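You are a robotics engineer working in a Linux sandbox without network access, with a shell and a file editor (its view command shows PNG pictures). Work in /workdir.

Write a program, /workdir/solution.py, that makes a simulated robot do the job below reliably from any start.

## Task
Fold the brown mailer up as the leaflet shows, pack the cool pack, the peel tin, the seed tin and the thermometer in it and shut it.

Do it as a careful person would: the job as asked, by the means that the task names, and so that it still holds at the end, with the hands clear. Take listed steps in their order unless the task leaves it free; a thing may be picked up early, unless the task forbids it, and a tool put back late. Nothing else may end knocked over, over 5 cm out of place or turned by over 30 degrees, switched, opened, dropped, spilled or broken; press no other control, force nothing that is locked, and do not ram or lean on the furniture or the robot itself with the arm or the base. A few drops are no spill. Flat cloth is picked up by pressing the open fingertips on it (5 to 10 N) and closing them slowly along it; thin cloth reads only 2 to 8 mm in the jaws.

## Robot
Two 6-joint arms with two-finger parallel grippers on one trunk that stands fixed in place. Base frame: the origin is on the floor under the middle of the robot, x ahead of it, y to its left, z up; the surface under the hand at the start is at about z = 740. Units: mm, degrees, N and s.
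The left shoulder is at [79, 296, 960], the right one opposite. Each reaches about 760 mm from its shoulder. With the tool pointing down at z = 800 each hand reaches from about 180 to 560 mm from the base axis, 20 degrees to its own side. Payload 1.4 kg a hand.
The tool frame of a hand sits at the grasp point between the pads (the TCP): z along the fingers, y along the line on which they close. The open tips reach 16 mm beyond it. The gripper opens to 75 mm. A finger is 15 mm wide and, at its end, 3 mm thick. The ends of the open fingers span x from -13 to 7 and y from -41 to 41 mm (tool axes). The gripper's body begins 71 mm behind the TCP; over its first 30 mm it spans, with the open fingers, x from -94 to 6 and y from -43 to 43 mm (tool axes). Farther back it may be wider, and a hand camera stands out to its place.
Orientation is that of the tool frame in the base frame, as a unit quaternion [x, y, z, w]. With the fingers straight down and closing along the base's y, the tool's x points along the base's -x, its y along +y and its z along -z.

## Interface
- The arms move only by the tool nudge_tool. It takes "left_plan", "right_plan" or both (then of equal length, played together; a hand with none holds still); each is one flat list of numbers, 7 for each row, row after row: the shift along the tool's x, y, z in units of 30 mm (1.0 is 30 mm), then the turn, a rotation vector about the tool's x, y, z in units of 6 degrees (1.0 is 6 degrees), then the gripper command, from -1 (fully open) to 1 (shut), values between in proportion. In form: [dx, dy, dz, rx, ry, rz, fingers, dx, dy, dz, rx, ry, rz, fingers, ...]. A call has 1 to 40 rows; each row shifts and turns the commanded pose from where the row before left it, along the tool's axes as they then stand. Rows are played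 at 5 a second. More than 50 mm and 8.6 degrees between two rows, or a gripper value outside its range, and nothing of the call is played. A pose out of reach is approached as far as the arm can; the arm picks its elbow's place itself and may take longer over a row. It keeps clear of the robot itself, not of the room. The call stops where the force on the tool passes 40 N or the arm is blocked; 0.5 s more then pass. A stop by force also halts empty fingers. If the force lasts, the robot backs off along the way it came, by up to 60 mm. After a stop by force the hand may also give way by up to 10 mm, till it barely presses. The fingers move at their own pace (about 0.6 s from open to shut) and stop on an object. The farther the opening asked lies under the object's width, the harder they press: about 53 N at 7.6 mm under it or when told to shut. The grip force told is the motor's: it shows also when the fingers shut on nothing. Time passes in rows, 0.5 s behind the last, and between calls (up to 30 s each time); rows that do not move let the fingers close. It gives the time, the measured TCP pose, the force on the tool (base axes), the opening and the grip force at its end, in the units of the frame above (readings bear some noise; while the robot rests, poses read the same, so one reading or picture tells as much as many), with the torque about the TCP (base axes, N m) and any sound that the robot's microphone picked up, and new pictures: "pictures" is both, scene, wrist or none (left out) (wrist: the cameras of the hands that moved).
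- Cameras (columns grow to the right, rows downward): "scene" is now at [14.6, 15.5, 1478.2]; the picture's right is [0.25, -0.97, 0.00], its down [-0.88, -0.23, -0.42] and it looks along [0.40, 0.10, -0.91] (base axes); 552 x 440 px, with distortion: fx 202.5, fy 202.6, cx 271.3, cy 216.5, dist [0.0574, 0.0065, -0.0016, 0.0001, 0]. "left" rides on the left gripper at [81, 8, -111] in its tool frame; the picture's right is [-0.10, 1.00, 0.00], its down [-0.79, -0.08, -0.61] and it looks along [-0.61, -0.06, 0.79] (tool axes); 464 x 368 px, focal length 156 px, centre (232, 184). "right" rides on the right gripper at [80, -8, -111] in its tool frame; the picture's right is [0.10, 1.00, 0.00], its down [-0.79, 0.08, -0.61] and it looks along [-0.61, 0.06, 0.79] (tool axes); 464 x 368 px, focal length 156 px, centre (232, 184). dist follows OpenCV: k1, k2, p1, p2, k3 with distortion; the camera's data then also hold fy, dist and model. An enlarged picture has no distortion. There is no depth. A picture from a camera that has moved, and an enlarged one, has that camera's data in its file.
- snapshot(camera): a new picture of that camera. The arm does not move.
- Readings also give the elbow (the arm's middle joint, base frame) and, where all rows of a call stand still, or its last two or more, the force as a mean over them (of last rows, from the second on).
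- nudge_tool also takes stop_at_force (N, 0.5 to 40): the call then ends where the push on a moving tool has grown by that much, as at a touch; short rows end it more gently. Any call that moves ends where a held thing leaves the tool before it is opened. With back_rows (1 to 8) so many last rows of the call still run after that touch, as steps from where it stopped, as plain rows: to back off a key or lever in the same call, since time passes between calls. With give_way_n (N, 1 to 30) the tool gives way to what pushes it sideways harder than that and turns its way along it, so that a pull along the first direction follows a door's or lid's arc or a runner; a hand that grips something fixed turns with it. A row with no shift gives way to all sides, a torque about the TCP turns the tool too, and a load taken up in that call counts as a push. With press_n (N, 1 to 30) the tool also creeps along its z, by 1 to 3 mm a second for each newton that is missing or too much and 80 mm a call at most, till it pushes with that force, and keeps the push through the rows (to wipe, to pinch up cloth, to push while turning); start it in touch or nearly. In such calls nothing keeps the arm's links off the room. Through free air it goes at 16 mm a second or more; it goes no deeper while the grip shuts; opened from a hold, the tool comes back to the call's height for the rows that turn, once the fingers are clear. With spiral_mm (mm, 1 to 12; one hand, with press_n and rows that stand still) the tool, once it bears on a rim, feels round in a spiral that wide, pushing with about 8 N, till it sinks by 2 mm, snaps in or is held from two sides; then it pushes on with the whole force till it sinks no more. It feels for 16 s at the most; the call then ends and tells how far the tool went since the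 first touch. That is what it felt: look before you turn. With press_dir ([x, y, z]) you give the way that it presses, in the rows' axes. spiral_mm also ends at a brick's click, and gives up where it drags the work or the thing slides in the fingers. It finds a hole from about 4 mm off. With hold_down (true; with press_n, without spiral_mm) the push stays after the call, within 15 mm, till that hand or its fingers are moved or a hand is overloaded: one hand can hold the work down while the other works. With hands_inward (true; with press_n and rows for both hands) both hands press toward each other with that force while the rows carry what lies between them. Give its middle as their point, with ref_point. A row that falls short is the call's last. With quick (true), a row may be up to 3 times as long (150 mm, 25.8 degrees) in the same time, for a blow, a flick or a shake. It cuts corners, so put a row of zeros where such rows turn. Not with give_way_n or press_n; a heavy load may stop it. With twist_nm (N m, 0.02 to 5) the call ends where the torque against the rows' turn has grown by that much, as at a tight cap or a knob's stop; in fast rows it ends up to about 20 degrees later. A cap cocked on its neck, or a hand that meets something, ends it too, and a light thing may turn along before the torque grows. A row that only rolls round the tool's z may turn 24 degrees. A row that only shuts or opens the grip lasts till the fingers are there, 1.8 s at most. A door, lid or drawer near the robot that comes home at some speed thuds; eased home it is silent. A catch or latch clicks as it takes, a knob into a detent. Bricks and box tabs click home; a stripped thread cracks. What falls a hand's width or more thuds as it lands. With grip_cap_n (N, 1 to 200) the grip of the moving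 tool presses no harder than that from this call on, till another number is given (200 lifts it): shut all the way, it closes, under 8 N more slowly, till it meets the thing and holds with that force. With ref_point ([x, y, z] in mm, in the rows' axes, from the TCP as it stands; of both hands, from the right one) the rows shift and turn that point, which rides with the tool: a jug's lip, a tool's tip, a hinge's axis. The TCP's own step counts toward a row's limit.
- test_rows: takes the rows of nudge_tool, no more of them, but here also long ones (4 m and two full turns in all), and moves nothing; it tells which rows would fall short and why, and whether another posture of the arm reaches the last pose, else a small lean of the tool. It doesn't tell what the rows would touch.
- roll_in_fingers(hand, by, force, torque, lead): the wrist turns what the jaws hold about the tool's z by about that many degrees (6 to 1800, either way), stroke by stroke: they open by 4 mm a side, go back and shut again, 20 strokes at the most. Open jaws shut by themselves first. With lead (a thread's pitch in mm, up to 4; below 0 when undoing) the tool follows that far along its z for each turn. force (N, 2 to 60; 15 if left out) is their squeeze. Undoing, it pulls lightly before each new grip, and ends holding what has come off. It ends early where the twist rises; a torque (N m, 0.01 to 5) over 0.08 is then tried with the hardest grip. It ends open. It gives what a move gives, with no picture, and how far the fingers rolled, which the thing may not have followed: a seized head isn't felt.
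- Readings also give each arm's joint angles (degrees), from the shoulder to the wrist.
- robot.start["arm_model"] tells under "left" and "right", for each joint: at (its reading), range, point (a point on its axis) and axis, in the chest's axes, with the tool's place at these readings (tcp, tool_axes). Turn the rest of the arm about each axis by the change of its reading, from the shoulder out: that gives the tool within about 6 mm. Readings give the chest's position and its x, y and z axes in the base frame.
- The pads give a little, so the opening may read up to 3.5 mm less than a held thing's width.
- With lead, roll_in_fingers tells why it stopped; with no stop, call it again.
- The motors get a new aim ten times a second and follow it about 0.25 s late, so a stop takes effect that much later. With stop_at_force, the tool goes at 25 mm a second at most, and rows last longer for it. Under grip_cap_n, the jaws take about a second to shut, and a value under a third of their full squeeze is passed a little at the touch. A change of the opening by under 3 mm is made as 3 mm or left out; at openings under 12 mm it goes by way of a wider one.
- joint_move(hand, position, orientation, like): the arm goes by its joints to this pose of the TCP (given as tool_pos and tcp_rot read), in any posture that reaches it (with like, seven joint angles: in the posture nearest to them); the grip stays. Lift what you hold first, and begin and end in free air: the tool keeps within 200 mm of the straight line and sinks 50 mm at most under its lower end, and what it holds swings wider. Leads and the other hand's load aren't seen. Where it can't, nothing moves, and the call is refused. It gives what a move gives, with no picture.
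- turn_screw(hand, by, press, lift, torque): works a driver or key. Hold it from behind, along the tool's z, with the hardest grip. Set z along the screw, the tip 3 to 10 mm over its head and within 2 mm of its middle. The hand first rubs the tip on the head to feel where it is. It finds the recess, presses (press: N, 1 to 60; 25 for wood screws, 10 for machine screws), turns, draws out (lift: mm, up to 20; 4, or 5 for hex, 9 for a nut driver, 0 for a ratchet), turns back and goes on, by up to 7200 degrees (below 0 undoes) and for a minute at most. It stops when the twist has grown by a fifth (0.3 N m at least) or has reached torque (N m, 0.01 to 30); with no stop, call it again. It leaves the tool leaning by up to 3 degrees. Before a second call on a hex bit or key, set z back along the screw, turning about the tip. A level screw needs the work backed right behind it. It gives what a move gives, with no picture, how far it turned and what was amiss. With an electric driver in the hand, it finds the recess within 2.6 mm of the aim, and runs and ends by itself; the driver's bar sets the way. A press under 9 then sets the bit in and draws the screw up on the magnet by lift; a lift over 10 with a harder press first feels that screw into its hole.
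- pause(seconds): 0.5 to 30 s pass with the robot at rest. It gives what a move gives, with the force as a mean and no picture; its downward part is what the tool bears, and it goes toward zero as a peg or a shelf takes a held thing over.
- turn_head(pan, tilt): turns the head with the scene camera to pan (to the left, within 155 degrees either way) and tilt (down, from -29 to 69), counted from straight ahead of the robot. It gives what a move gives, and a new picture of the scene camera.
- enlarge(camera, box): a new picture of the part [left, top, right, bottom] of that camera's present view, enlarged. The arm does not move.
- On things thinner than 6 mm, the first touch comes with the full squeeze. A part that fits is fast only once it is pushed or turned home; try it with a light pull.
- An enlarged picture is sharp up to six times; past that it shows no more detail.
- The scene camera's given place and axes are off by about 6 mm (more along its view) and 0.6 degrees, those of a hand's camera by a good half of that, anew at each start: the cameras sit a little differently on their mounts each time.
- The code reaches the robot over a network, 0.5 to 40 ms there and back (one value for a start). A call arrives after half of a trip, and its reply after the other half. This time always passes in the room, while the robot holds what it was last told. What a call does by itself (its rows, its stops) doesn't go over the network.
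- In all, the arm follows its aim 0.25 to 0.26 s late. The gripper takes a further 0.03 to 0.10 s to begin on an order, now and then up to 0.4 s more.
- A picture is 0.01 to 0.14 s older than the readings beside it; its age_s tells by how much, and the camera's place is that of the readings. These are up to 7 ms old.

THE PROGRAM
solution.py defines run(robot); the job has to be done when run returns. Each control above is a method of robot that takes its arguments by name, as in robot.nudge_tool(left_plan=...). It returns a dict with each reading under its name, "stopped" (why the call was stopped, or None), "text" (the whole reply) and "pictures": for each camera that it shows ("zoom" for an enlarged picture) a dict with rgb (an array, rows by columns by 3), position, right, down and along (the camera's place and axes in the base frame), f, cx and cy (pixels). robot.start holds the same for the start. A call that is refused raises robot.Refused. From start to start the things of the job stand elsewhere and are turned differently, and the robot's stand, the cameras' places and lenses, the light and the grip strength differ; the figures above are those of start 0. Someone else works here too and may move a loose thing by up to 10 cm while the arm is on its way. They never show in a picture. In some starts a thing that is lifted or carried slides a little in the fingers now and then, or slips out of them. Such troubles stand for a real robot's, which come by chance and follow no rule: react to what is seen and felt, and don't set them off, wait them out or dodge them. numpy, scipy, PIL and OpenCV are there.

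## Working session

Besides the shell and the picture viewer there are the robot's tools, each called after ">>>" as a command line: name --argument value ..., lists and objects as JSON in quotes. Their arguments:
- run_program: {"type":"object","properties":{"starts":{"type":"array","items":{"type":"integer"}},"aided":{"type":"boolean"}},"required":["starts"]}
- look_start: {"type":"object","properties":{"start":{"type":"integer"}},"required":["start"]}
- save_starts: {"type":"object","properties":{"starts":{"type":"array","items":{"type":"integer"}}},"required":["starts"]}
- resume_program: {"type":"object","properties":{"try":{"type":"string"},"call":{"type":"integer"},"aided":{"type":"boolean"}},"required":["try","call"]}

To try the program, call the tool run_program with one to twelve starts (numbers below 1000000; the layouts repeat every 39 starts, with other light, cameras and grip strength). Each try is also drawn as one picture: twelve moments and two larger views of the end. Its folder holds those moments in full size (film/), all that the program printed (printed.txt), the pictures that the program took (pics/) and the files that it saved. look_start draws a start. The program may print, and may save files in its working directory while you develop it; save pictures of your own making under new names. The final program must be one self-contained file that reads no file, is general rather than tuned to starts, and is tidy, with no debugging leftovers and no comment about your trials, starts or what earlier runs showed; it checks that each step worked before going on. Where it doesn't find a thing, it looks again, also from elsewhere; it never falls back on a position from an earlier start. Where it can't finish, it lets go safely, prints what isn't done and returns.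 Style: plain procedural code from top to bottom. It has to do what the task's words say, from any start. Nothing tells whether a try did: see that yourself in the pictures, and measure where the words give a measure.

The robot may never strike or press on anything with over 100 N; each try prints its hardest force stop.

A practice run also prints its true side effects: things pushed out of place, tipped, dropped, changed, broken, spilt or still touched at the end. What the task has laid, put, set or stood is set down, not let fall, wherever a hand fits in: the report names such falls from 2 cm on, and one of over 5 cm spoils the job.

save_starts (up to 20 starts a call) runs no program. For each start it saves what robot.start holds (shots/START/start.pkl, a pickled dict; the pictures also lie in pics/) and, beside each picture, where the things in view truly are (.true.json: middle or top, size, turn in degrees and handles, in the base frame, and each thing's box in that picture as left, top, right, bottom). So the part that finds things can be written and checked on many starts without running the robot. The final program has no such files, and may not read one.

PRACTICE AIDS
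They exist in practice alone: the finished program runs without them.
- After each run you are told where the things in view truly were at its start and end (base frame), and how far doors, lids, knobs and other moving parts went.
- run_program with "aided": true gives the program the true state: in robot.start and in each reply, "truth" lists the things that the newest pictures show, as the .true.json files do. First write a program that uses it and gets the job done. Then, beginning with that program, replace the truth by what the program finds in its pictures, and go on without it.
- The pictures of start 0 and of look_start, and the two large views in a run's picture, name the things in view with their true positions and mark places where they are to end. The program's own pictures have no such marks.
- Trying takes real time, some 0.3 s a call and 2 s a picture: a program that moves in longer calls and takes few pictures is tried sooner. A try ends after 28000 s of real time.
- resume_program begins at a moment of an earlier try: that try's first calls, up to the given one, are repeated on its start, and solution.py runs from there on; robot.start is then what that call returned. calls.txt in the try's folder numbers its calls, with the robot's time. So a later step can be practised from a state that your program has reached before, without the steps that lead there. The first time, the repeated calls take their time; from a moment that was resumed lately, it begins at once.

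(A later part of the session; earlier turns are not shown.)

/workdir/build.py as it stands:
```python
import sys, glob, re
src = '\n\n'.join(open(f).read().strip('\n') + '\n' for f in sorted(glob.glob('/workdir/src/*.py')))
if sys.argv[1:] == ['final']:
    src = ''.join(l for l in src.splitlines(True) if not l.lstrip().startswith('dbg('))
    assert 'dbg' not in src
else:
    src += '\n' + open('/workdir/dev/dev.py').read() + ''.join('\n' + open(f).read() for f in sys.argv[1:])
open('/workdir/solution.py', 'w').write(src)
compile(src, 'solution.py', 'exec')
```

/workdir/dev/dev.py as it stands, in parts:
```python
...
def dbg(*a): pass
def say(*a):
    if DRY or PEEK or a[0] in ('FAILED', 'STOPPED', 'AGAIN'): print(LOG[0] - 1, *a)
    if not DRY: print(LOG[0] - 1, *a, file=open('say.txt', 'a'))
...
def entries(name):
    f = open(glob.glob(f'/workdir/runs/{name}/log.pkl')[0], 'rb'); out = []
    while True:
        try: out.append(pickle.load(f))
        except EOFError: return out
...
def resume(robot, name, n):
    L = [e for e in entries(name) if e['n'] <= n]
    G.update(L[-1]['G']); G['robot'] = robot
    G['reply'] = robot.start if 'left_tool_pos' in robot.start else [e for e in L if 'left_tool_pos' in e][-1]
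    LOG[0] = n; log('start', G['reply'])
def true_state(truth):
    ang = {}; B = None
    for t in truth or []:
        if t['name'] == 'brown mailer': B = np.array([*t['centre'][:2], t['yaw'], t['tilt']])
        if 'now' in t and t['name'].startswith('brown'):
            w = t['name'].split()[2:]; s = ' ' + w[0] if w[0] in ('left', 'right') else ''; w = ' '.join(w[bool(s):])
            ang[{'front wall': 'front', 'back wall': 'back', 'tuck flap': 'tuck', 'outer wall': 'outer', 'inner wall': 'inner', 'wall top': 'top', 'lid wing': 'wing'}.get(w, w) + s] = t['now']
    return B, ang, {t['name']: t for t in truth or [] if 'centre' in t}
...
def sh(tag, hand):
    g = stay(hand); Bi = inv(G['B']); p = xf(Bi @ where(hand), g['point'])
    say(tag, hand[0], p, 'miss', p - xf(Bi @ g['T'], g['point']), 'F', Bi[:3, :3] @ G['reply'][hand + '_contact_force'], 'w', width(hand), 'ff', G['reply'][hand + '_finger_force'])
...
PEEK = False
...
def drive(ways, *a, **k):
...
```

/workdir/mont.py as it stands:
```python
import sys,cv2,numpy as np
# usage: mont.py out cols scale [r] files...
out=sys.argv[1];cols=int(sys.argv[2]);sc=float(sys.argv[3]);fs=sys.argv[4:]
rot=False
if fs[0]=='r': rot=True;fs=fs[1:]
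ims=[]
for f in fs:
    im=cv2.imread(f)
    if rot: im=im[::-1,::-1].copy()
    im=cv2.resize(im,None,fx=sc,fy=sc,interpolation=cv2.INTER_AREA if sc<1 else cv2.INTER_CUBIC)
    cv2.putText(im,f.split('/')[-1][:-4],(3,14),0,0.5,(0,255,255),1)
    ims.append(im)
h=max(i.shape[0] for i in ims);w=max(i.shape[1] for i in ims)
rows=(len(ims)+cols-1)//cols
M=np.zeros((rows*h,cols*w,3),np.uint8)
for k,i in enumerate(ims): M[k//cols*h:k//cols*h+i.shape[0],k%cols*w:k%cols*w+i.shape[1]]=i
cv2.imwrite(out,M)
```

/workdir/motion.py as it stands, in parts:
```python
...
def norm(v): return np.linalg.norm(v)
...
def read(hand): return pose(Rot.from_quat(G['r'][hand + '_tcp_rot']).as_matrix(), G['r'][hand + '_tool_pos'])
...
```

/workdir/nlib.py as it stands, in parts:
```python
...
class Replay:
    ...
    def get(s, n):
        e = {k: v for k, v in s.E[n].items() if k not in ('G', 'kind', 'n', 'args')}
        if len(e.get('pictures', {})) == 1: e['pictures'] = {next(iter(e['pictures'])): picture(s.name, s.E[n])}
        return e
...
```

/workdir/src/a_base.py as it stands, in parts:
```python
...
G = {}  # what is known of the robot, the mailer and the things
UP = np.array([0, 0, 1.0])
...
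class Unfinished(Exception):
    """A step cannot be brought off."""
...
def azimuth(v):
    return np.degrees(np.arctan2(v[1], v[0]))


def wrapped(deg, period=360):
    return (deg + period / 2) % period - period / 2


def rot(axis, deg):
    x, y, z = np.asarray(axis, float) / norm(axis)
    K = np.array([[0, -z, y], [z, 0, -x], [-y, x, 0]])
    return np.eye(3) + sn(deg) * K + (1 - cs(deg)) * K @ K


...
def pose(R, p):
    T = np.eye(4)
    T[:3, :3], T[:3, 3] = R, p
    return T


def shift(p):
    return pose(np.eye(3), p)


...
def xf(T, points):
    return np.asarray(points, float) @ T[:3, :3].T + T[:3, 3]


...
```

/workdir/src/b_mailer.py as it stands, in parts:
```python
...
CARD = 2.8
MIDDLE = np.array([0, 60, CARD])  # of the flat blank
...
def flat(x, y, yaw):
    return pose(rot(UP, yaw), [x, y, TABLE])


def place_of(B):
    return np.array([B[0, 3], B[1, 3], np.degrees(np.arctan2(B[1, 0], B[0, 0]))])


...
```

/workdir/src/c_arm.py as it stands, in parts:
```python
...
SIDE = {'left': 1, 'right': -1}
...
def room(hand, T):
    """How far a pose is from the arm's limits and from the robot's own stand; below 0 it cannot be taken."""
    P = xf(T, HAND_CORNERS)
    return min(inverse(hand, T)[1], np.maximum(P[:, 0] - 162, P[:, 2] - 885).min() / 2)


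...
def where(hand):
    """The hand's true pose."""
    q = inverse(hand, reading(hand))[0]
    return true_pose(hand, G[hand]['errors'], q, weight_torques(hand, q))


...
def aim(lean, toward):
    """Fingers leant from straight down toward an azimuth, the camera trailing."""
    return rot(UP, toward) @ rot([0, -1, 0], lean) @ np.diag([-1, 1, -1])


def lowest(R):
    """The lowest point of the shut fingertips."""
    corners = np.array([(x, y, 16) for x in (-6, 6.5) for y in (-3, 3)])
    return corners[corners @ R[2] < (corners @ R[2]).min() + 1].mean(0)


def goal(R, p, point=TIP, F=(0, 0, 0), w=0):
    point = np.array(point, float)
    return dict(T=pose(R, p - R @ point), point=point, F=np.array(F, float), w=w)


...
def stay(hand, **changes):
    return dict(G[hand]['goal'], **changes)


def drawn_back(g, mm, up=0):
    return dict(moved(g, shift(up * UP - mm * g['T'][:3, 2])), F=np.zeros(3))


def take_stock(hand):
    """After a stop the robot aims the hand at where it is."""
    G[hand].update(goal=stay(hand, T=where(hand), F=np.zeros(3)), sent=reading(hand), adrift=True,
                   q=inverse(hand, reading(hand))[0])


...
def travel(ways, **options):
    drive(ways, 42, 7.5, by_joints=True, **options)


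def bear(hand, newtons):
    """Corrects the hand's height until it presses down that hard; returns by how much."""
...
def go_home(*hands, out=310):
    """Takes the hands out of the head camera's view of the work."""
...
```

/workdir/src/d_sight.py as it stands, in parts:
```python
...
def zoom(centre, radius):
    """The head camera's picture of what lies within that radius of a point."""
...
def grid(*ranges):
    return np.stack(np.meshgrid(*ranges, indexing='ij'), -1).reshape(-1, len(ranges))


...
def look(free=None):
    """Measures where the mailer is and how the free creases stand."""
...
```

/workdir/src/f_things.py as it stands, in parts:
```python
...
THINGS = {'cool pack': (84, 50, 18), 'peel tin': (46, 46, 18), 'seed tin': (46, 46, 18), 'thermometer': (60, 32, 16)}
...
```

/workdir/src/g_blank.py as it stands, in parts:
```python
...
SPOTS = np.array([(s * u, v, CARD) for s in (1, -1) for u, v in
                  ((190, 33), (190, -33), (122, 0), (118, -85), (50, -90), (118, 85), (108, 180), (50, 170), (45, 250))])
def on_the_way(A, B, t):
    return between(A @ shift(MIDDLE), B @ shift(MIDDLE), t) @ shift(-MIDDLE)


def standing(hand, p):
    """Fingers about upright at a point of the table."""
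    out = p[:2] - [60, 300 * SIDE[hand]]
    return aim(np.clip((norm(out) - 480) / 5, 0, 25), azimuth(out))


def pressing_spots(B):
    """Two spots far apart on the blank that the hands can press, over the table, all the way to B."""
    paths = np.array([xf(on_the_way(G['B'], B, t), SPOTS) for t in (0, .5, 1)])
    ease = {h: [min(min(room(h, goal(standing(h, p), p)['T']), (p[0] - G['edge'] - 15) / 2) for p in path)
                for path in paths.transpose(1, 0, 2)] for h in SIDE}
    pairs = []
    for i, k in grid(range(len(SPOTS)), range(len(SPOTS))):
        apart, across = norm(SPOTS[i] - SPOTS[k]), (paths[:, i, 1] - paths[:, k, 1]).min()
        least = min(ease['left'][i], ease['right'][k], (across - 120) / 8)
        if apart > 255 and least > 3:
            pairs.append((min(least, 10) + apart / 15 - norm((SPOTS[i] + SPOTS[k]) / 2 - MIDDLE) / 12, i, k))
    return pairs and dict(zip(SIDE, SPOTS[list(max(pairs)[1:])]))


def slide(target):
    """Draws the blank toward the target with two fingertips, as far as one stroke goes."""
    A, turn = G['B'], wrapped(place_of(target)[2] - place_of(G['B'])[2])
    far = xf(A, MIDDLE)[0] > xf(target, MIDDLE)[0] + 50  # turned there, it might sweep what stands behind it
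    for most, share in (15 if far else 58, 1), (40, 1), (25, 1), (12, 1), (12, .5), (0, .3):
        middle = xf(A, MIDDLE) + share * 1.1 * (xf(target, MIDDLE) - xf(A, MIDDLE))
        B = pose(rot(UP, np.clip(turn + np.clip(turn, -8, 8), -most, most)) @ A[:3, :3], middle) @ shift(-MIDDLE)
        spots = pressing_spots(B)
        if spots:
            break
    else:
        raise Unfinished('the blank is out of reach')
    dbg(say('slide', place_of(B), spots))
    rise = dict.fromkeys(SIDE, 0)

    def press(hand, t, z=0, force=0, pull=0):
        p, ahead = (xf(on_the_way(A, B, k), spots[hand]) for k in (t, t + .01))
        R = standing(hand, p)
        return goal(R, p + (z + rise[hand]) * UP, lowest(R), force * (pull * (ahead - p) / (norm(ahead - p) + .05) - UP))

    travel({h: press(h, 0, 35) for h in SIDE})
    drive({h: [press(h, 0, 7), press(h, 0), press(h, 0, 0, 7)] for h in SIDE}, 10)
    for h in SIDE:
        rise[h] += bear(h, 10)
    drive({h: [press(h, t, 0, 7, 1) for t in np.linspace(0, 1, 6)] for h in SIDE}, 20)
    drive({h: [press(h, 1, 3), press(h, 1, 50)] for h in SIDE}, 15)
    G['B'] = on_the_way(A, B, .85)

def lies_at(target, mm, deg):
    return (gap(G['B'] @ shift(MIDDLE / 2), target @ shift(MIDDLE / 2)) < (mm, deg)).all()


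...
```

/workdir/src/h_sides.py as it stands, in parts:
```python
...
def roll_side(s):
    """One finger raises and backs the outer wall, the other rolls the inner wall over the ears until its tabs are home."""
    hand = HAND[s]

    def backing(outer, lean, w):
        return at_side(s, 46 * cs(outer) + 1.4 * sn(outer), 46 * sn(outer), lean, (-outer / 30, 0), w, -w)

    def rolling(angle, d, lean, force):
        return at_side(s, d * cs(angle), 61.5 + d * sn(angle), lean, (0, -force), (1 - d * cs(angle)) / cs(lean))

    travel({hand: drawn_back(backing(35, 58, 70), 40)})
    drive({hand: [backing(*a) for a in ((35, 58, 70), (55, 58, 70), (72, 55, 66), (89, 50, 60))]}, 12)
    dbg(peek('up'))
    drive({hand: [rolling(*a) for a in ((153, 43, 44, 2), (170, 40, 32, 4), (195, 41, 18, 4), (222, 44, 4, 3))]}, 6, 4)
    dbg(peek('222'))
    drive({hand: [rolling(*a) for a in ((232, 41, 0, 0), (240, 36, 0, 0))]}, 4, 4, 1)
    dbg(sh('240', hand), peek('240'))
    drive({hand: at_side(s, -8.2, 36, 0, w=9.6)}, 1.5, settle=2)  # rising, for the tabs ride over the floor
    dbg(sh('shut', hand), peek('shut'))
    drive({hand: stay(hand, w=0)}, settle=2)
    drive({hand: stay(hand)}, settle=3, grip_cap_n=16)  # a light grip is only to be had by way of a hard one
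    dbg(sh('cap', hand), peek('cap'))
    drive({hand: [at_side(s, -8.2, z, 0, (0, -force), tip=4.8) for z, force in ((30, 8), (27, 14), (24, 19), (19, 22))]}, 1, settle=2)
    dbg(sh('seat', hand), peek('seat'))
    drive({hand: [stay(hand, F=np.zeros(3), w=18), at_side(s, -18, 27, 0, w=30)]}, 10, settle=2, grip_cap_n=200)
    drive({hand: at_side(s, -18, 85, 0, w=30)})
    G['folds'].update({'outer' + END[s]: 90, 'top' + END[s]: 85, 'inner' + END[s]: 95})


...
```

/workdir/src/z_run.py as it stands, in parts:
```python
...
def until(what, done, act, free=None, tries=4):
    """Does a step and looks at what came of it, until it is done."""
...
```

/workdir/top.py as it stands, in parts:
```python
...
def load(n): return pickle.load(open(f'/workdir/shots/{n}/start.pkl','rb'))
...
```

>>> resume_program --try "095_start13" --call 271 --aided true

```text
start 13: the program ran to its end; ended at 573 s after 20 calls; force stops 0; side effects: post box is still touched; picture: runs/104_start13/film.png
truly, at the start (base frame, mm): brown mailer middle [472.0, -59.0, 741.0], turned -77.0 degrees; cool pack middle [552.0, 259.0, 749.0], turned -160.0 degrees; brown mailer inside top [476.0, -58.0, 743.0], turned -77.0 degrees; peel tin middle [692.0, 362.0, 749.0], turned -152.0 degrees; seed tin middle [466.0, -368.0, 749.0], turned 3.0 degrees; thermometer middle [380.0, -319.0, 748.0], turned 174.0 degrees; brown mailer right front ear middle [415.0, -189.0, 741.0], turned to -0.0 degrees (shut 90.0, open 0.0); brown mailer front wall middle [389.0, -77.0, 741.0], turned to 0.0 degrees (shut 90.0, open 0.0); brown mailer right outer wall middle [499.0, -178.0, 741.0], turned to -0.0 degrees (shut 90.0, open 0.0); brown mailer right wall top middle [506.0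, -210.0, 741.0], turned to 0.0 degrees (shut 90.0, open 0.0); brown mailer right inner wall middle [513.0, -241.0, 741.0], turned to 0.0 degrees (shut 90.0, open 0.0); brown mailer left front ear middle [365.0, 35.0, 741.0], turned to -0.0 degrees (shut 90.0, open 0.0); brown mailer right back ear middle [579.0, -152.0, 741.0], turned to 0.0 degrees (shut 90.0, open 0.0); brown mailer back wall middle [556.0, -40.0, 741.0], turned to -0.0 degrees (shut 90.0, open 0.0); brown mailer left outer wall middle [445.0, 61.0, 741.0], turned to -0.0 degrees (shut 90.0, open 0.0); brown mailer left wall top middle [438.0, 92.0, 741.0], turned to 0.0 degrees (shut 90.0, open 0.0)
truly, at the end (base frame, mm): brown mailer middle [388.0, 7.0, 741.0], turned -89.0 degrees; brown mailer inside top [392.0, 7.0, 743.0], turned -89.0 degrees; peel tin middle [692.0, 362.0, 749.0], turned -152.0 degrees; seed tin middle [466.0, -368.0, 749.0], turned 3.0 degrees; thermometer middle [367.0, -411.0, 748.0], turned -179.0 degrees; brown mailer front wall middle [330.0, 6.0, 770.0], turned to 88.0 degrees (shut 90.0, open 0.0); brown mailer left front ear middle [353.0, 98.0, 770.0], turned to 85.7 degrees (shut 90.0, open 0.0); brown mailer right wall top middle [390.0, -83.0, 800.0], turned to 88.7 degrees (shut 90.0, open 0.0); brown mailer left back ear middle [419.0, 101.0, 770.0], turned to 83.1 degrees (shut 90.0, open 0.0); brown mailer back wall middle [446.0, 9.0, 771.0], turned to 87.8 degrees (shut 90.0, open 0.0); brown mailer left outer wall middle [385.0, 130.0, 742.0], turned to 0.1 degrees (shut 90.0, open 0.0); brown mailer right inner wall middle [390.0, -79.0, 771.0], turned to 90.6 degrees (shut 90.0, open 0.0); brown mailer right front ear middle [358.0, -83.0, 770.0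], turned to 89.5 degrees (shut 90.0, open 0.0); brown mailer right outer wall middle [390.0, -86.0, 771.0], turned to 89.5 degrees (shut 90.0, open 0.0); brown mailer right lid wing middle [475.0, -94.0, 849.0], turned to -0.6 degrees (shut 90.0, open 0.0); brown mailer right back ear middle [423.0, -82.0, 770.0], turned to 89.5 degrees (shut 90.0, open 0.0)
truly, parts that move: brown mailer right front ear turns from 90 (shut) to 0 (open) degrees: -0 at the start, -0 to 91.4 on the way, 89.5 at the end; brown mailer front wall turns from 90 (shut) to 0 (open) degrees: 0 at the start, 0 to 88 on the way, 88 at the end; brown mailer right outer wall turns from 90 (shut) to 0 (open) degrees: -0 at the start, -0 to 90.5 on the way, 89.5 at the end; brown mailer right wall top turns from 90 (shut) to 0 (open) degrees: 0 at the start, 0 to 89.8 on the way, 88.7 at the end; brown mailer right inner wall turns from 90 (shut) to 0 (open) degrees: 0 at the start, 0 to 111.9 on the way, 90.6 at the end; brown mailer left front ear turns from 90 (shut) to 0 (open) degrees: -0 at the start, -0 to 85.7 on the way, 85.7 at the end; brown mailer right back ear turns from 90 (shut) to 0 (open) degrees: 0 at the start, 0 to 93.9 on the way, 89.5 at the end; brown mailer back wall turns from 90 (shut) to 0 (open) degrees: -0 at the start, -0 to 87.8 on the way, 87.8 at the end
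274 peek up [388.   8. -89.   0.] back:81 beL:83 beR:91 front:84 feL:86 feR:91 iR:27 oR:90 tR:39
276 peek 222 [388.   8. -89.   0.] back:82 beL:83 beR:94 front:84 feL:86 feR:90 iR:72 oR:90 tR:74
277 240 r [ 76.2 -14.1  29.3] miss [ 1.  -0.1 -1. ] F [ 2.4 -1.4 -0.8] w 19.5 ff 1.8
278 peek 240 [388.   8. -89.   0.] back:82 beL:83 beR:89 front:84 feL:86 feR:89 iR:90 oR:89 tR:74
279 shut r [ 86.4 -13.9  35.2] miss [ 1.4  0.1 -0.8] F [-4.4  4.9 -5.9] w 9.8 ff 2.6
280 peek shut [388.   8. -89.   0.] back:83 beL:83 beR:90 front:84 feL:86 feR:90 iR:111 oR:90 tR:68
282 cap r [ 85.6 -14.9  35.2] miss [ 0.6 -0.9 -0.8] F [-1.8  2.5 -6.6] w 9.0 ff 20.3
283 peek cap [388.   8. -89.   0.] back:83 beL:83 beR:90 front:84 feL:86 feR:90 iR:112 oR:90 tR:68
284 heard click, click
284 seat r [ 87.5 -14.7  13.7] miss [ 2.5 -0.7 -5.3] F [ 0.3 -1.7 22.6] w 9.4 ff 16.3
285 peek seat [388.   7. -89.   0.] back:87 beL:83 beR:90 front:87 feL:86 feR:90 iR:99 oR:90 tR:82
289 press r [ 90.5 -16.4  59.6] miss [ 2.3 -2.4 -2.4] F [ 1.  -3.  24.7] w 0.0 ff 41.7
290 peek press [388.   7. -89.   0.] back:88 beL:83 beR:90 front:88 feL:86 feR:90 iR:91 oR:90 tR:90
```

```bash
cd /workdir; sed -i 's/(24, 19), (19, 22))/(24, 19), (21, 22))/' src/h_sides.py; cat > tmp/lay.py <<'E'
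exec(open('/workdir/nlib.py').read())
import json
for n in range(39):
    T={}
    for f in glob.glob(f'/workdir/shots/{n}/pics/*.true.json'):
        j=json.load(open(f)); j=j if isinstance(j,list) else j.get('things',j)
        for t in j: T[t['name']]=t
    m=T['brown mailer']; B=flat(*m['centre'][:2],m['yaw'])
    print(n,xf(B,MIDDLE)[:2].round(),round(m['yaw']),' '.join(f"{k}{np.round(t.get('centre',t.get('top'))[:2]).astype(int).tolist()}" for k,t in T.items() if not k.startswith('brown') and k not in THINGS))
E
python3 tmp/lay.py; for d in runs/091_start*; do python3 -c "
exec(open('/workdir/nlib.py').read())
print('$d'[9:], entries('$d'[5:])[-1]['G']['edge'], end='; ')"; done
```

```text
0 [346.  87.] 11 
1 [437. -11.] -52 
2 [349. 106.] -89 
3 [408.  86.] -139 
4 [491.   6.] -85 
5 [335. -47.] 81 
6 [331. 139.] 96 
7 [454.  10.] 87 
8 [324.  -8.] 53 
9 [449. -40.] -135 
10 [516. 137.] -85 
11 [438.  25.] -70 
12 [472.  48.] -83 
13 [530. -46.] -77 
14 [ 449. -129.] 143 
15 [402.  89.] 116 
16 [319. 120.] -8 
17 [456.  49.] -63 
18 [379.  49.] -103 
19 [447. -86.] -86 
20 [339.  61.] 16 
21 [350.  38.] 41 
22 [544.  99.] -117 
23 [340. -78.] -142 
24 [472.  11.] -72 
25 [515. 104.] -152 
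26 [397. -49.] -46 
27 [341. -40.] -35 
28 [497. 169.] -134 
29 [ 379. -125.] 139 
30 [457.  29.] -35 
31 [428.  38.] -2 
32 [509.  -8.] -80 
33 [416.  32.] -61 
34 [374. -37.] -111 
35 [397. -44.] -124 
36 [294.  45.] 132 
37 [508. -67.] -17 
38 [458.  -7.] 55 
start1 264; start10 296; start11 204; start12 248; start13 304; start2 204; start3 212; start4 264; start6 204; start7 288; start8 204; start9 204; 
```

```bash
cd /workdir; python3 mont.py tmp/m.png 3 0.75 runs/091_start10/L005_zoom.png runs/091_start13/L005_zoom.png runs/091_start6/L005_zoom.png runs/091_start7/L005_zoom.png runs/091_start1/L005_zoom.png runs/091_start12/L005_zoom.png || ls runs/091_start10 | head
```

```text
(no output)
```

View /workdir/tmp/m.png

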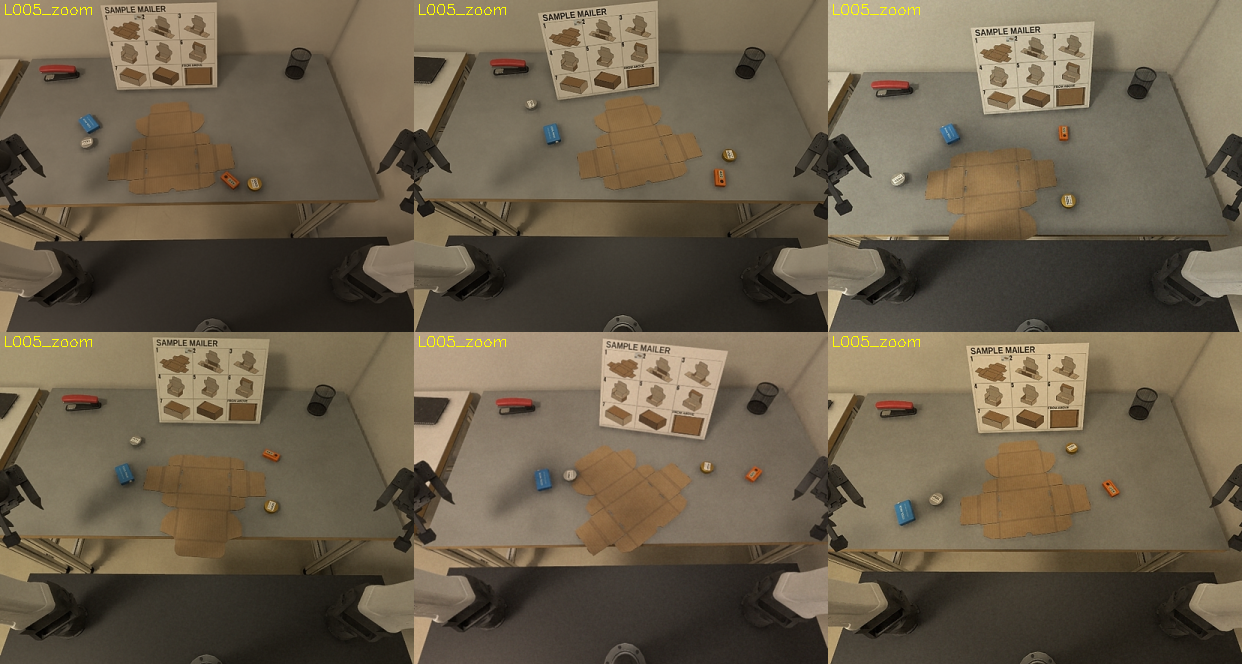

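```bash
cd /workdir; python3 - <<'E'
f='src/g_blank.py'; s=open(f).read()
old=s[s.index("def pressing_spots(B):"):s.index("def lies_at(")]
new='''def pressing_spots(B):
    """Two spots far apart on the blank that the hands can press, over the table, all the way to B.

    Neither may come so far toward the robot that it alone, should the other slip, would draw the blank off the table.
    """
    paths = np.array([xf(on_the_way(G['B'], B, t), SPOTS) for t in (0, .5, 1)])
    safe = xf(G['B'], MIDDLE)[0] + paths[2, :, 0] - paths[0, :, 0] > min(G['edge'] + 25, xf(G['B'], MIDDLE)[0])
    ease = {h: safe * [min(min(room(h, goal(standing(h, p), p)['T']), (p[0] - G['edge'] - 15) / 2) for p in path)
                       for path in paths.transpose(1, 0, 2)] for h in SIDE}
    pairs = []
    for i, k in grid(range(len(SPOTS)), range(len(SPOTS))):
        apart, across = norm(SPOTS[i] - SPOTS[k]), (paths[:, i, 1] - paths[:, k, 1]).min()
        least = min(ease['left'][i], ease['right'][k], (across - 120) / 8)
        if apart > 255 and least > 3:
            pairs.append((min(least, 10) + apart / 15 - norm((SPOTS[i] + SPOTS[k]) / 2 - MIDDLE) / 12, i, k))
    return pairs and dict(zip(SIDE, SPOTS[list(max(pairs)[1:])]))


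def slide(target):
    """Draws the blank toward the target with two fingertips, as far as one stroke goes."""
    A, turn = G['B'], wrapped(place_of(target)[2] - place_of(G['B'])[2])
    start, end = xf(A, MIDDLE), xf(target, MIDDLE)
    if abs(turn) > 30:
        end[0] = max(end[0], G['edge'] + 125)
    far = start[0] > end[0] + 50  # turned there, it might sweep what stands behind it
    for most, share in (15 if far else 58, 1), (15 if far else 40, 1), (25, 1), (12, 1), (12, .5), (0, .3):
        middle = start + share * 1.08 * (end - start)
        B = pose(rot(UP, np.clip(turn + np.clip(turn, -7, 7), -most, most)) @ A[:3, :3], middle) @ shift(-MIDDLE)
        spots = pressing_spots(B)
        if spots:
            break
    else:
        raise Unfinished('the blank is out of reach')
    dbg(say('slide', place_of(B), spots))

    def press(hand, t, z=0, force=0, pull=0):
        p, ahead = (xf(on_the_way(A, B, k), spots[hand]) for k in (t, t + .01))
        R = standing(hand, p)
        return goal(R, p + z * UP, lowest(R), pull * (ahead - p) / (norm(ahead - p) + .05) - force * UP)

    travel({h: press(h, 0, 35) for h in SIDE})
    drive({h: [press(h, 0, 7), press(h, 0), press(h, 0, 0, 7)] for h in SIDE}, 10)
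    drive({h: [stay(h)] * 3 + [press(h, t, 0, 7, 7) for t in np.linspace(0, 1, 6)] for h in SIDE}, 15, press_n=PRESS)
    dbg(sh('slid', 'left'), sh('slid', 'right'))
    for h in SIDE:
        take_stock(h)
    drive({h: [drawn_back(stay(h), 0, up) for up in (8, 50)] for h in SIDE}, 15)
    G['B'] = on_the_way(A, B, .85)


PRESS = 8


'''
s=s.replace(old,new); open(f,'w').write(s)
E
cat > tmp/r5.py <<'E'
def run(robot):
    global PEEK
    resume(robot, '091_start6', 93); look(); PEEK = True
    s = 1 if abs(wrapped(place_of(G['B'])[2])) < 90 else -1
    target = flat(max(350, G['edge'] + 75), -60 * s, 90 - 90 * s)
    until('sliding the blank into place', lambda: lies_at(target, 20, 7), lambda: slide(target), tries=8)
E
python3 build.py tmp/r5.py
```

```text
(no output)
```

>>> resume_program --try "091_start6" --call 93 --aided true

```text
start 6: the program ran to its end; ended at 204 s after 33 calls; force stops 0; side effects: none; picture: runs/105_start6/film.png
truly, at the start (base frame, mm): brown mailer middle [391.0, 145.0, 741.0], turned 96.0 degrees; cool pack middle [575.0, 318.0, 749.0], turned 32.0 degrees; brown mailer inside top [387.0, 145.0, 743.0], turned 96.0 degrees; peel tin middle [382.0, 452.0, 749.0], turned 134.0 degrees; seed tin middle [307.0, -107.0, 749.0], turned 5.0 degrees; thermometer middle [576.0, -106.0, 748.0], turned 179.0 degrees; brown mailer right back ear middle [294.0, 250.0, 741.0], turned to 0.0 degrees (shut 90.0, open 0.0); brown mailer left lid wing middle [233.0, 23.0, 741.0], turned to 0.0 degrees (shut 90.0, open 0.0); brown mailer left back ear middle [320.0, 21.0, 741.0], turned to 0.0 degrees (shut 90.0, open 0.0); brown mailer right wall top middle [373.0, 299.0, 741.0], turned to 0.0 degrees (shut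 90.0, open 0.0); brown mailer right outer wall middle [377.0, 267.0, 741.0], turned to -0.0 degrees (shut 90.0, open 0.0); brown mailer right inner wall middle [370.0, 330.0, 741.0], turned to 0.0 degrees (shut 90.0, open 0.0); brown mailer right lid wing middle [210.0, 228.0, 741.0], turned to 0.0 degrees (shut 90.0, open 0.0); brown mailer left wall top middle [408.0, -9.0, 741.0], turned to 0.0 degrees (shut 90.0, open 0.0); brown mailer left outer wall middle [405.0, 23.0, 741.0], turned to -0.0 degrees (shut 90.0, open 0.0); brown mailer right front ear middle [462.0, 269.0, 741.0], turned to -0.0 degrees (shut 90.0, open 0.0)
truly, at the end (base frame, mm): brown mailer middle [344.0, 51.0, 742.0], turned -179.0 degrees; cool pack middle [488.0, 384.0, 749.0], turned 0.0 degrees; brown mailer inside top [344.0, 47.0, 743.0], turned -179.0 degrees; peel tin middle [382.0, 452.0, 749.0], turned 134.0 degrees; seed tin middle [420.0, -413.0, 749.0], turned 65.0 degrees; thermometer middle [540.0, -414.0, 748.0], turned -179.0 degrees; brown mailer tuck flap middle [348.0, -198.0, 742.0], turned to 0.0 degrees (shut 90.0, open 0.0); brown mailer front wall middle [342.0, 137.0, 742.0], turned to -0.0 degrees (shut 90.0, open 0.0); brown mailer right front ear middle [227.0, 133.0, 742.0], turned to 0.2 degrees (shut 90.0, open 0.0); brown mailer right lid wing middle [244.0, -121.0, 742.0], turned to 0.1 degrees (shut 90.0, open 0.0); brown mailer lid middle [347.0, -118.0, 742.0], turned to -0.0 degrees (shut 90.0, open 0.0); brown mailer left front ear middle [457.0, 138.0, 742.0], turned to 0.5 degrees (shut 90.0, open 0.0); brown mailer left lid wing middle [450.0, -117.0, 742.0], turned to 0.1 degrees (shut 90.0, open 0.0); brown mailer right outer wall middle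 [221.0, 49.0, 742.0], turned to 0.0 degrees (shut 90.0, open 0.0); brown mailer right wall top middle [189.0, 49.0, 742.0], turned to 0.1 degrees (shut 90.0, open 0.0); brown mailer back wall middle [345.0, -34.0, 742.0], turned to -0.0 degrees (shut 90.0, open 0.0)
truly, parts that move: brown mailer right back ear turns from 90 (shut) to 0 (open) degrees: 0 at the start, 0 to 0.1 on the way, 0.1 at the end; brown mailer left lid wing turns from 90 (shut) to 0 (open) degrees: 0 at the start, 0 to 0.1 on the way, 0.1 at the end; brown mailer left back ear turns from 90 (shut) to 0 (open) degrees: 0 at the start, -0.1 to 0.2 on the way, 0.1 at the end; brown mailer right wall top turns from 90 (shut) to 0 (open) degrees: 0 at the start, 0 to 0.1 on the way, 0.1 at the end; brown mailer right outer wall turns from 90 (shut) to 0 (open) degrees: -0 at the start, -0 to -0 on the way, 0 at the end; brown mailer right inner wall turns from 90 (shut) to 0 (open) degrees: 0 at the start, 0 to 0 on the way, -0 at the end; brown mailer right lid wing turns from 90 (shut) to 0 (open) degrees: 0 at the start, 0 to 0.1 on the way, 0.1 at the end; brown mailer left wall top turns from 90 (shut) to 0 (open) degrees: 0 at the start, 0 to 0 on the way, 0 at the end
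94 MARK sliding the blank into place t=151
94 slide [ 344.4   59.  -173. ] {'left': array([ 50. , -90. ,   2.8]), 'right': array([-108. ,  180. ,    2.8])}
97 slid l [116.3 -23.1   3.1] miss [-2.  -4.3  0.3] F [-3.8 -4.6  8. ] w 0.0 ff 45.0
97 slid r [-177.    74.1   -0.4] miss [ 7.6 14.6 -3.2] F [ 5.3 12.7  4.8] w 0.0 ff 45.0
102 look [316.  51. 162.] err [-3.   3.5  0. ] tilt 0 
102 AGAIN sliding the blank into place
102 slide [ 346.9   60.  -173. ] {'left': array([ 50. , -90. ,   2.8]), 'right': array([-45. , 250. ,   2.8])}
105 slid l [ 55.5 -81.    3. ] miss [-1.  -2.9  0.2] F [ 3.3 -5.3  9.3] w 0.0 ff 44.6
105 slid r [-164.1  196.2   -1.2] miss [ 9.1  6.2 -4. ] F [9.  5.  4.8] w 0.0 ff 45.2
110 look [320.  48. 167.] err [-3.6  3.2  0. ] tilt 0 
110 AGAIN sliding the blank into place
110 slide [ 346.1   60.4 -173. ] {'left': array([ 50. , -90. ,   2.8]), 'right': array([-45. , 250. ,   2.8])}
113 slid l [ 54.8 -87.    3.2] miss [-0.6 -2.   0.4] F [ 2.  -5.7 10. ] w 0.0 ff 45.7
113 slid r [-140.9  208.2   -1.1] miss [ 9.3  6.2 -3.9] F [10.6  4.6  8.3] w 0.0 ff 45.1
118 look [327.  50. 172.] err [-3.8  3.3  0. ] tilt 0 
118 AGAIN sliding the blank into place
118 slide [ 345.2   60.3 -173. ] {'left': array([ 50. , -90. ,   2.8]), 'right': array([-45. , 250. ,   2.8])}
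121 slid l [ 55.3 -85.4   3. ] miss [0.1 1.  0.2] F [-1.7 -1.5 10.1] w 0.0 ff 45.5
121 slid r [-116.   222.6    1.2] miss [ 8.6  5.1 -1.6] F [9.7 3.9 9.6] w 0.0 ff 45.5
126 look [ 341.   55. -179.] err [-2.6  3.7  0.1] tilt 0
```

```bash
cd /workdir; sed -i 's/return aim(np.clip((norm(out) - 480) \/ 5, 0, 25), azimuth(out))/return aim(np.clip((norm(out) - 480) \/ 5, 9, 25), azimuth(out))/' src/g_blank.py; python3 build.py tmp/r5.py
```

```text
(no output)
```

>>> resume_program --try "091_start6" --call 93 --aided true

```text
start 6: the program ran to its end; ended at 242 s after 57 calls; force stops 0; side effects: none; picture: runs/106_start6/film.png
truly, at the start (base frame, mm): brown mailer middle [391.0, 145.0, 741.0], turned 96.0 degrees; cool pack middle [575.0, 318.0, 749.0], turned 32.0 degrees; brown mailer inside top [387.0, 145.0, 743.0], turned 96.0 degrees; peel tin middle [382.0, 452.0, 749.0], turned 134.0 degrees; seed tin middle [307.0, -107.0, 749.0], turned 5.0 degrees; thermometer middle [576.0, -106.0, 748.0], turned 179.0 degrees; brown mailer right back ear middle [294.0, 250.0, 741.0], turned to 0.0 degrees (shut 90.0, open 0.0); brown mailer left lid wing middle [233.0, 23.0, 741.0], turned to 0.0 degrees (shut 90.0, open 0.0); brown mailer left back ear middle [320.0, 21.0, 741.0], turned to 0.0 degrees (shut 90.0, open 0.0); brown mailer right wall top middle [373.0, 299.0, 741.0], turned to 0.0 degrees (shut 90.0, open 0.0); brown mailer right outer wall middle [377.0, 267.0, 741.0], turned to -0.0 degrees (shut 90.0, open 0.0); brown mailer right inner wall middle [370.0, 330.0, 741.0], turned to 0.0 degrees (shut 90.0, open 0.0); brown mailer right lid wing middle [210.0, 228.0, 741.0], turned to 0.0 degrees (shut 90.0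, open 0.0); brown mailer left wall top middle [408.0, -9.0, 741.0], turned to 0.0 degrees (shut 90.0, open 0.0); brown mailer left outer wall middle [405.0, 23.0, 741.0], turned to -0.0 degrees (shut 90.0, open 0.0); brown mailer right front ear middle [462.0, 269.0, 741.0], turned to -0.0 degrees (shut 90.0, open 0.0)
truly, at the end (base frame, mm): brown mailer middle [337.0, 63.0, 742.0], turned 175.0 degrees; cool pack middle [488.0, 384.0, 749.0], turned 0.0 degrees; brown mailer inside top [336.0, 59.0, 743.0], turned 175.0 degrees; peel tin middle [382.0, 452.0, 749.0], turned 134.0 degrees; seed tin middle [420.0, -413.0, 749.0], turned 65.0 degrees; thermometer middle [540.0, -414.0, 748.0], turned -179.0 degrees; brown mailer tuck flap middle [316.0, -186.0, 741.0], turned to 0.0 degrees (shut 90.0, open 0.0); brown mailer right front ear middle [229.0, 156.0, 742.0], turned to 0.4 degrees (shut 90.0, open 0.0); brown mailer front wall middle [344.0, 148.0, 742.0], turned to 0.0 degrees (shut 90.0, open 0.0); brown mailer lid middle [323.0, -106.0, 742.0], turned to -0.0 degrees (shut 90.0, open 0.0); brown mailer right lid wing middle [220.0, -98.0, 742.0], turned to 0.1 degrees (shut 90.0, open 0.0); brown mailer left front ear middle [458.0, 137.0, 742.0], turned to 0.2 degrees (shut 90.0, open 0.0); brown mailer left lid wing middle [426.0, -115.0, 742.0], turned to 0.1 degrees (shut 90.0, open 0.0); brown mailer right outer wall middle [215.0, 73.0, 742.0], turned to -0.0 degrees (shut 90.0, open 0.0); brown mailer right wall top middle [182.0, 76.0, 742.0], turned to 0.0 degrees (shut 90.0, open 0.0); brown mailer right inner wall middle [151.0, 78.0, 742.0], turned to -0.0 degrees (shut 90.0, open 0.0)
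truly, parts that move: brown mailer right back ear turns from 90 (shut) to 0 (open) degrees: 0 at the start, 0 to 0.2 on the way, 0.2 at the end; brown mailer left lid wing turns from 90 (shut) to 0 (open) degrees: 0 at the start, 0 to 0.1 on the way, 0.1 at the end; brown mailer left back ear turns from 90 (shut) to 0 (open) degrees: 0 at the start, 0 to 0.2 on the way, 0.2 at the end; brown mailer right wall top turns from 90 (shut) to 0 (open) degrees: 0 at the start, 0 to 0.1 on the way, 0 at the end; brown mailer right outer wall turns from 90 (shut) to 0 (open) degrees: -0 at the start, -0 to -0 on the way, -0 at the end; brown mailer right inner wall turns from 90 (shut) to 0 (open) degrees: 0 at the start, 0 to 0 on the way, -0 at the end; brown mailer right lid wing turns from 90 (shut) to 0 (open) degrees: 0 at the start, 0 to 0.1 on the way, 0.1 at the end; brown mailer left wall top turns from 90 (shut) to 0 (open) degrees: 0 at the start, 0 to 0 on the way, -0 at the end
 slid l [ 29.9 -91.2  -0. ] miss [-17.7  -1.3  -2.8] F [-4.4 -1.9 11.5] w 0.0 ff 45.1
97 slid r [-145.9   78.3    1. ] miss [ -9.6 -15.6  -1.8] F [3.2 5.7 1.5] w 0.0 ff 45.1
102 look [328.  77. 160.] err [-2.8  3.3  0.6] tilt 0 
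102 AGAIN sliding the blank into place
102 slide [ 346.1   57.9 -173. ] {'left': array([-50. , -90. ,   2.8]), 'right': array([-50. , 170. ,   2.8])}
105 slid l [-35.4 -88.    1.4] miss [-8.8  3.  -1.4] F [-5.8 -1.8 11.8] w 0.0 ff 45.2
105 slid r [-151.9  139.     1.4] miss [-5.8 -1.  -1.4] F [6.5 4.4 6.9] w 0.0 ff 45.4
110 look [334.  67. 171.] err [-3.9  3.8  0.4] tilt 0 
110 AGAIN sliding the blank into place
110 slide [ 344.7   59.  -173. ] {'left': array([-50. , -90. ,   2.8]), 'right': array([-45. , 250. ,   2.8])}
113 slid l [-43.4 -89.7   1.8] miss [-7.8  4.2 -1. ] F [-6.6  0.4 11.1] w 0.0 ff 45.7
113 slid r [-126.8  234.7   -1.5] miss [-4.5 -0.2 -4.3] F [5.7 1.8 7. ] w 0.0 ff 45.1
118 look [332.  67. 172.] err [-3.7  3.3  0.3] tilt 0 
118 AGAIN sliding the blank into place
118 slide [ 344.8   58.9 -173. ] {'left': array([-50. , -90. ,   2.8]), 'right': array([-45. , 250. ,   2.8])}
121 slid l [-43.8 -89.4   1.7] miss [-4.9  3.7 -1.1] F [-5.7  2.  10. ] w 0.0 ff 45.5
121 slid r [-134.9  233.5   -1.9] miss [-14.3  -3.5  -4.7] F [6.4 0.9 7.5] w 0.0 ff 45.5
126 look [333.  67. 174.] err [-2.5  3.7  0.6] tilt 0 
126 AGAIN sliding the blank into place
126 slide [ 345.2   59.1 -173.6] {'left': array([-50. , -90. ,   2.8]), 'right': array([-45. , 250. ,   2.8])}
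129 slid l [-43.4 -88.9   1.8] miss [-2.   3.6 -1. ] F [-5.7  0.8  9.6] w 0.0 ff 45.2
129 slid r [-118.3  238.6   -2.1] miss [-6.8 -1.7 -4.9] F [7.3 0.8 9.7] w 0.0 ff 45.4
134 look [333.  67. 174.] err [-3.2  4.1  0.5] tilt 0 
134 AGAIN sliding the blank into place
134 slide [ 346.    59.1 -174.5] {'left': array([-50. , -90. ,   2.8]), 'right': array([-45. , 250. ,   2.8])}
137 slid l [-45.1 -88.9   2. ] miss [ 0.5  2.4 -0.8] F [-1.9  0.1  8.1] w 0.0 ff 45.3
137 slid r [-117.   241.2   -2. ] miss [-10.8  -2.1  -4.8] F [6.6 0.9 9.1] w 0.0 ff 46.0
142 look [334.  67. 175.] err [-2.4  3.8  0.1] tilt 0 
142 AGAIN sliding the blank into place
142 slide [ 346.6   59.2 -175.1] {'left': array([-50. , -90. ,   2.8]), 'right': array([-45. , 250. ,   2.8])}
145 slid l [-45.9 -89.    2.1] miss [ 1.8  1.8 -0.7] F [ 0.3 -0.7  9.1] w 0.0 ff 44.9
145 slid r [-104.8  244.5   -2.4] miss [-4.5 -0.7 -5.2] F [ 8.5  0.  12.6] w 0.0 ff 45.0
150 look [334.  67. 175.] err [-2.7  3.8  0.4] tilt 0
```

```bash
cd /workdir; ls runs/106_start6/film | head -20; python3 mont.py tmp/m.png 3 0.8 runs/106_start6/L094_zoom.png runs/106_start6/L102_zoom.png runs/106_start6/L150_zoom.png $(ls runs/106_start6/film/* | sed -n '9p;10p;11p')
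```

```text
00_151s.png
01_160s.png
02_169s.png
03_169s.png
04_178s.png
05_188s.png
06_201s.png
07_213s.png
08_225s.png
09_225s.png
10_237s.png
11_242s.png
```

View /workdir/tmp/m.png

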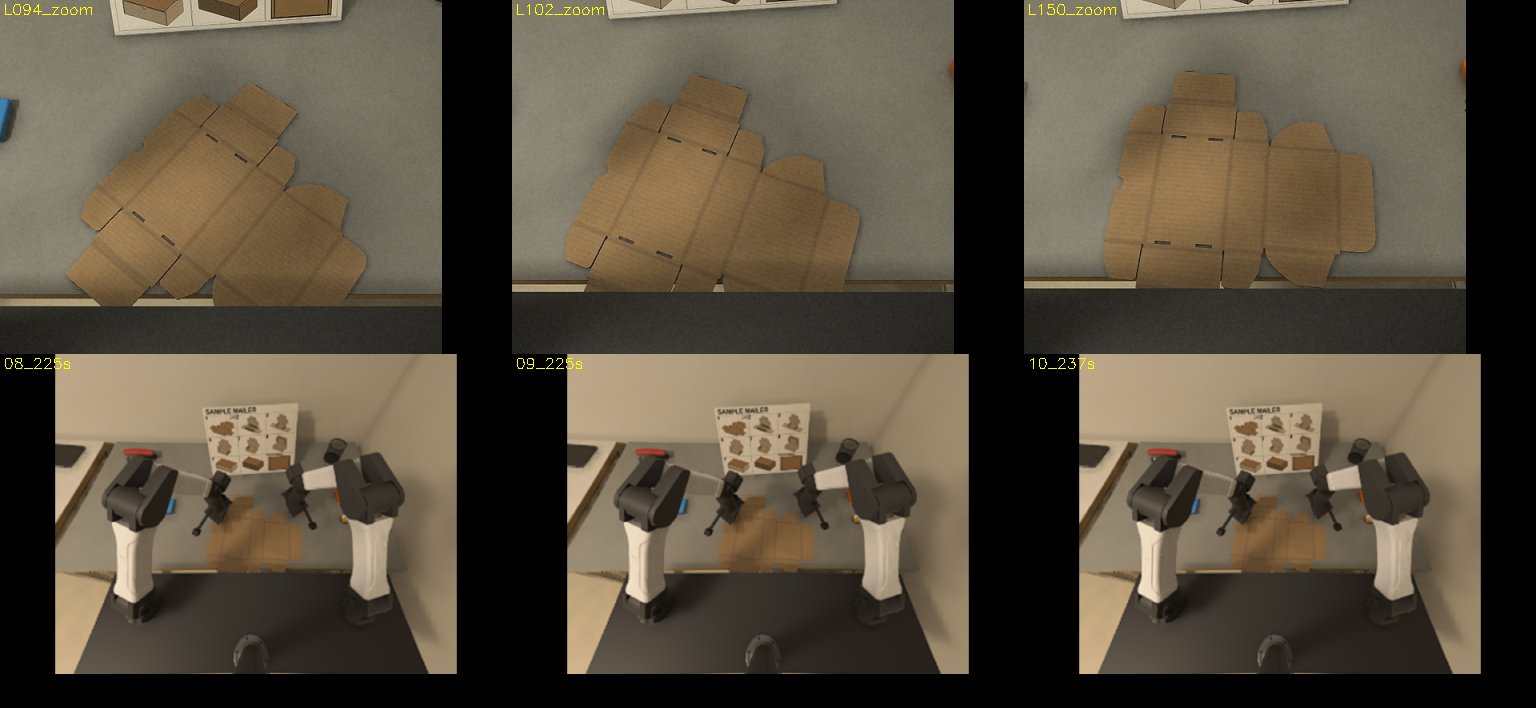

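```bash
cd /workdir; cat > tmp/r5.py <<'E'
def trial(spots, d, lean, N=10, pull=7, n=4, turn=None):
    look(); A = G['B']
    def press(hand, t, z=0, force=0, pull=0):
        p = xf(A, spots[hand]) + t * np.array(d[hand]); out = p[:2] - [60, 300 * SIDE[hand]]
        R = aim(lean, azimuth(out) if turn is None else turn)
        return goal(R, p + z * UP, lowest(R), pull * np.array(d[hand]) / (norm(d[hand]) + .01) - force * UP)
    travel({h: press(h, 0, 35) for h in spots})
    drive({h: [press(h, 0, 7), press(h, 0), press(h, 0, 0, N - 3)] for h in spots}, 10)
    rise = {h: bear(h, N) for h in spots}
    print('trial', spots, d, lean, N, rise)
    for t in np.linspace(0, 1, n + 1):
        drive({h: press(h, t, rise[h], N - 3, pull * (t > 0)) for h in spots}, 10)
        zoom(xf(A, MIDDLE), 300); B = true_state(TRUTH)[0]
        print(B, *[f"| {h[0]} {xf(inv(flat(*B[:3])) @ where(h), stay(h)['point'])} F {np.array(G['reply'][h + '_contact_force'])}" for h in spots])
    drive({h: [drawn_back(stay(h), 0, up) for up in (8, 50)] for h in spots}, 15)
    go_home()
def run(robot):
    resume(robot, '091_start6', 117)
    trial({'right': (-45, 250, CARD)}, {'right': (30, 0, 0)}, 0)
    trial({'right': (0, 170, CARD)}, {'right': (30, 0, 0)}, 0)
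    trial({'right': (0, 170, CARD)}, {'right': (-30, 0, 0)}, 0)
    trial({'right': (-50, 170, CARD)}, {'right': (30, 0, 0)}, -8)
    trial({'right': (-50, 170, CARD)}, {'right': (30, 0, 0)}, 0, 20, 14)
E
python3 build.py tmp/r5.py
```

```text
(no output)
```

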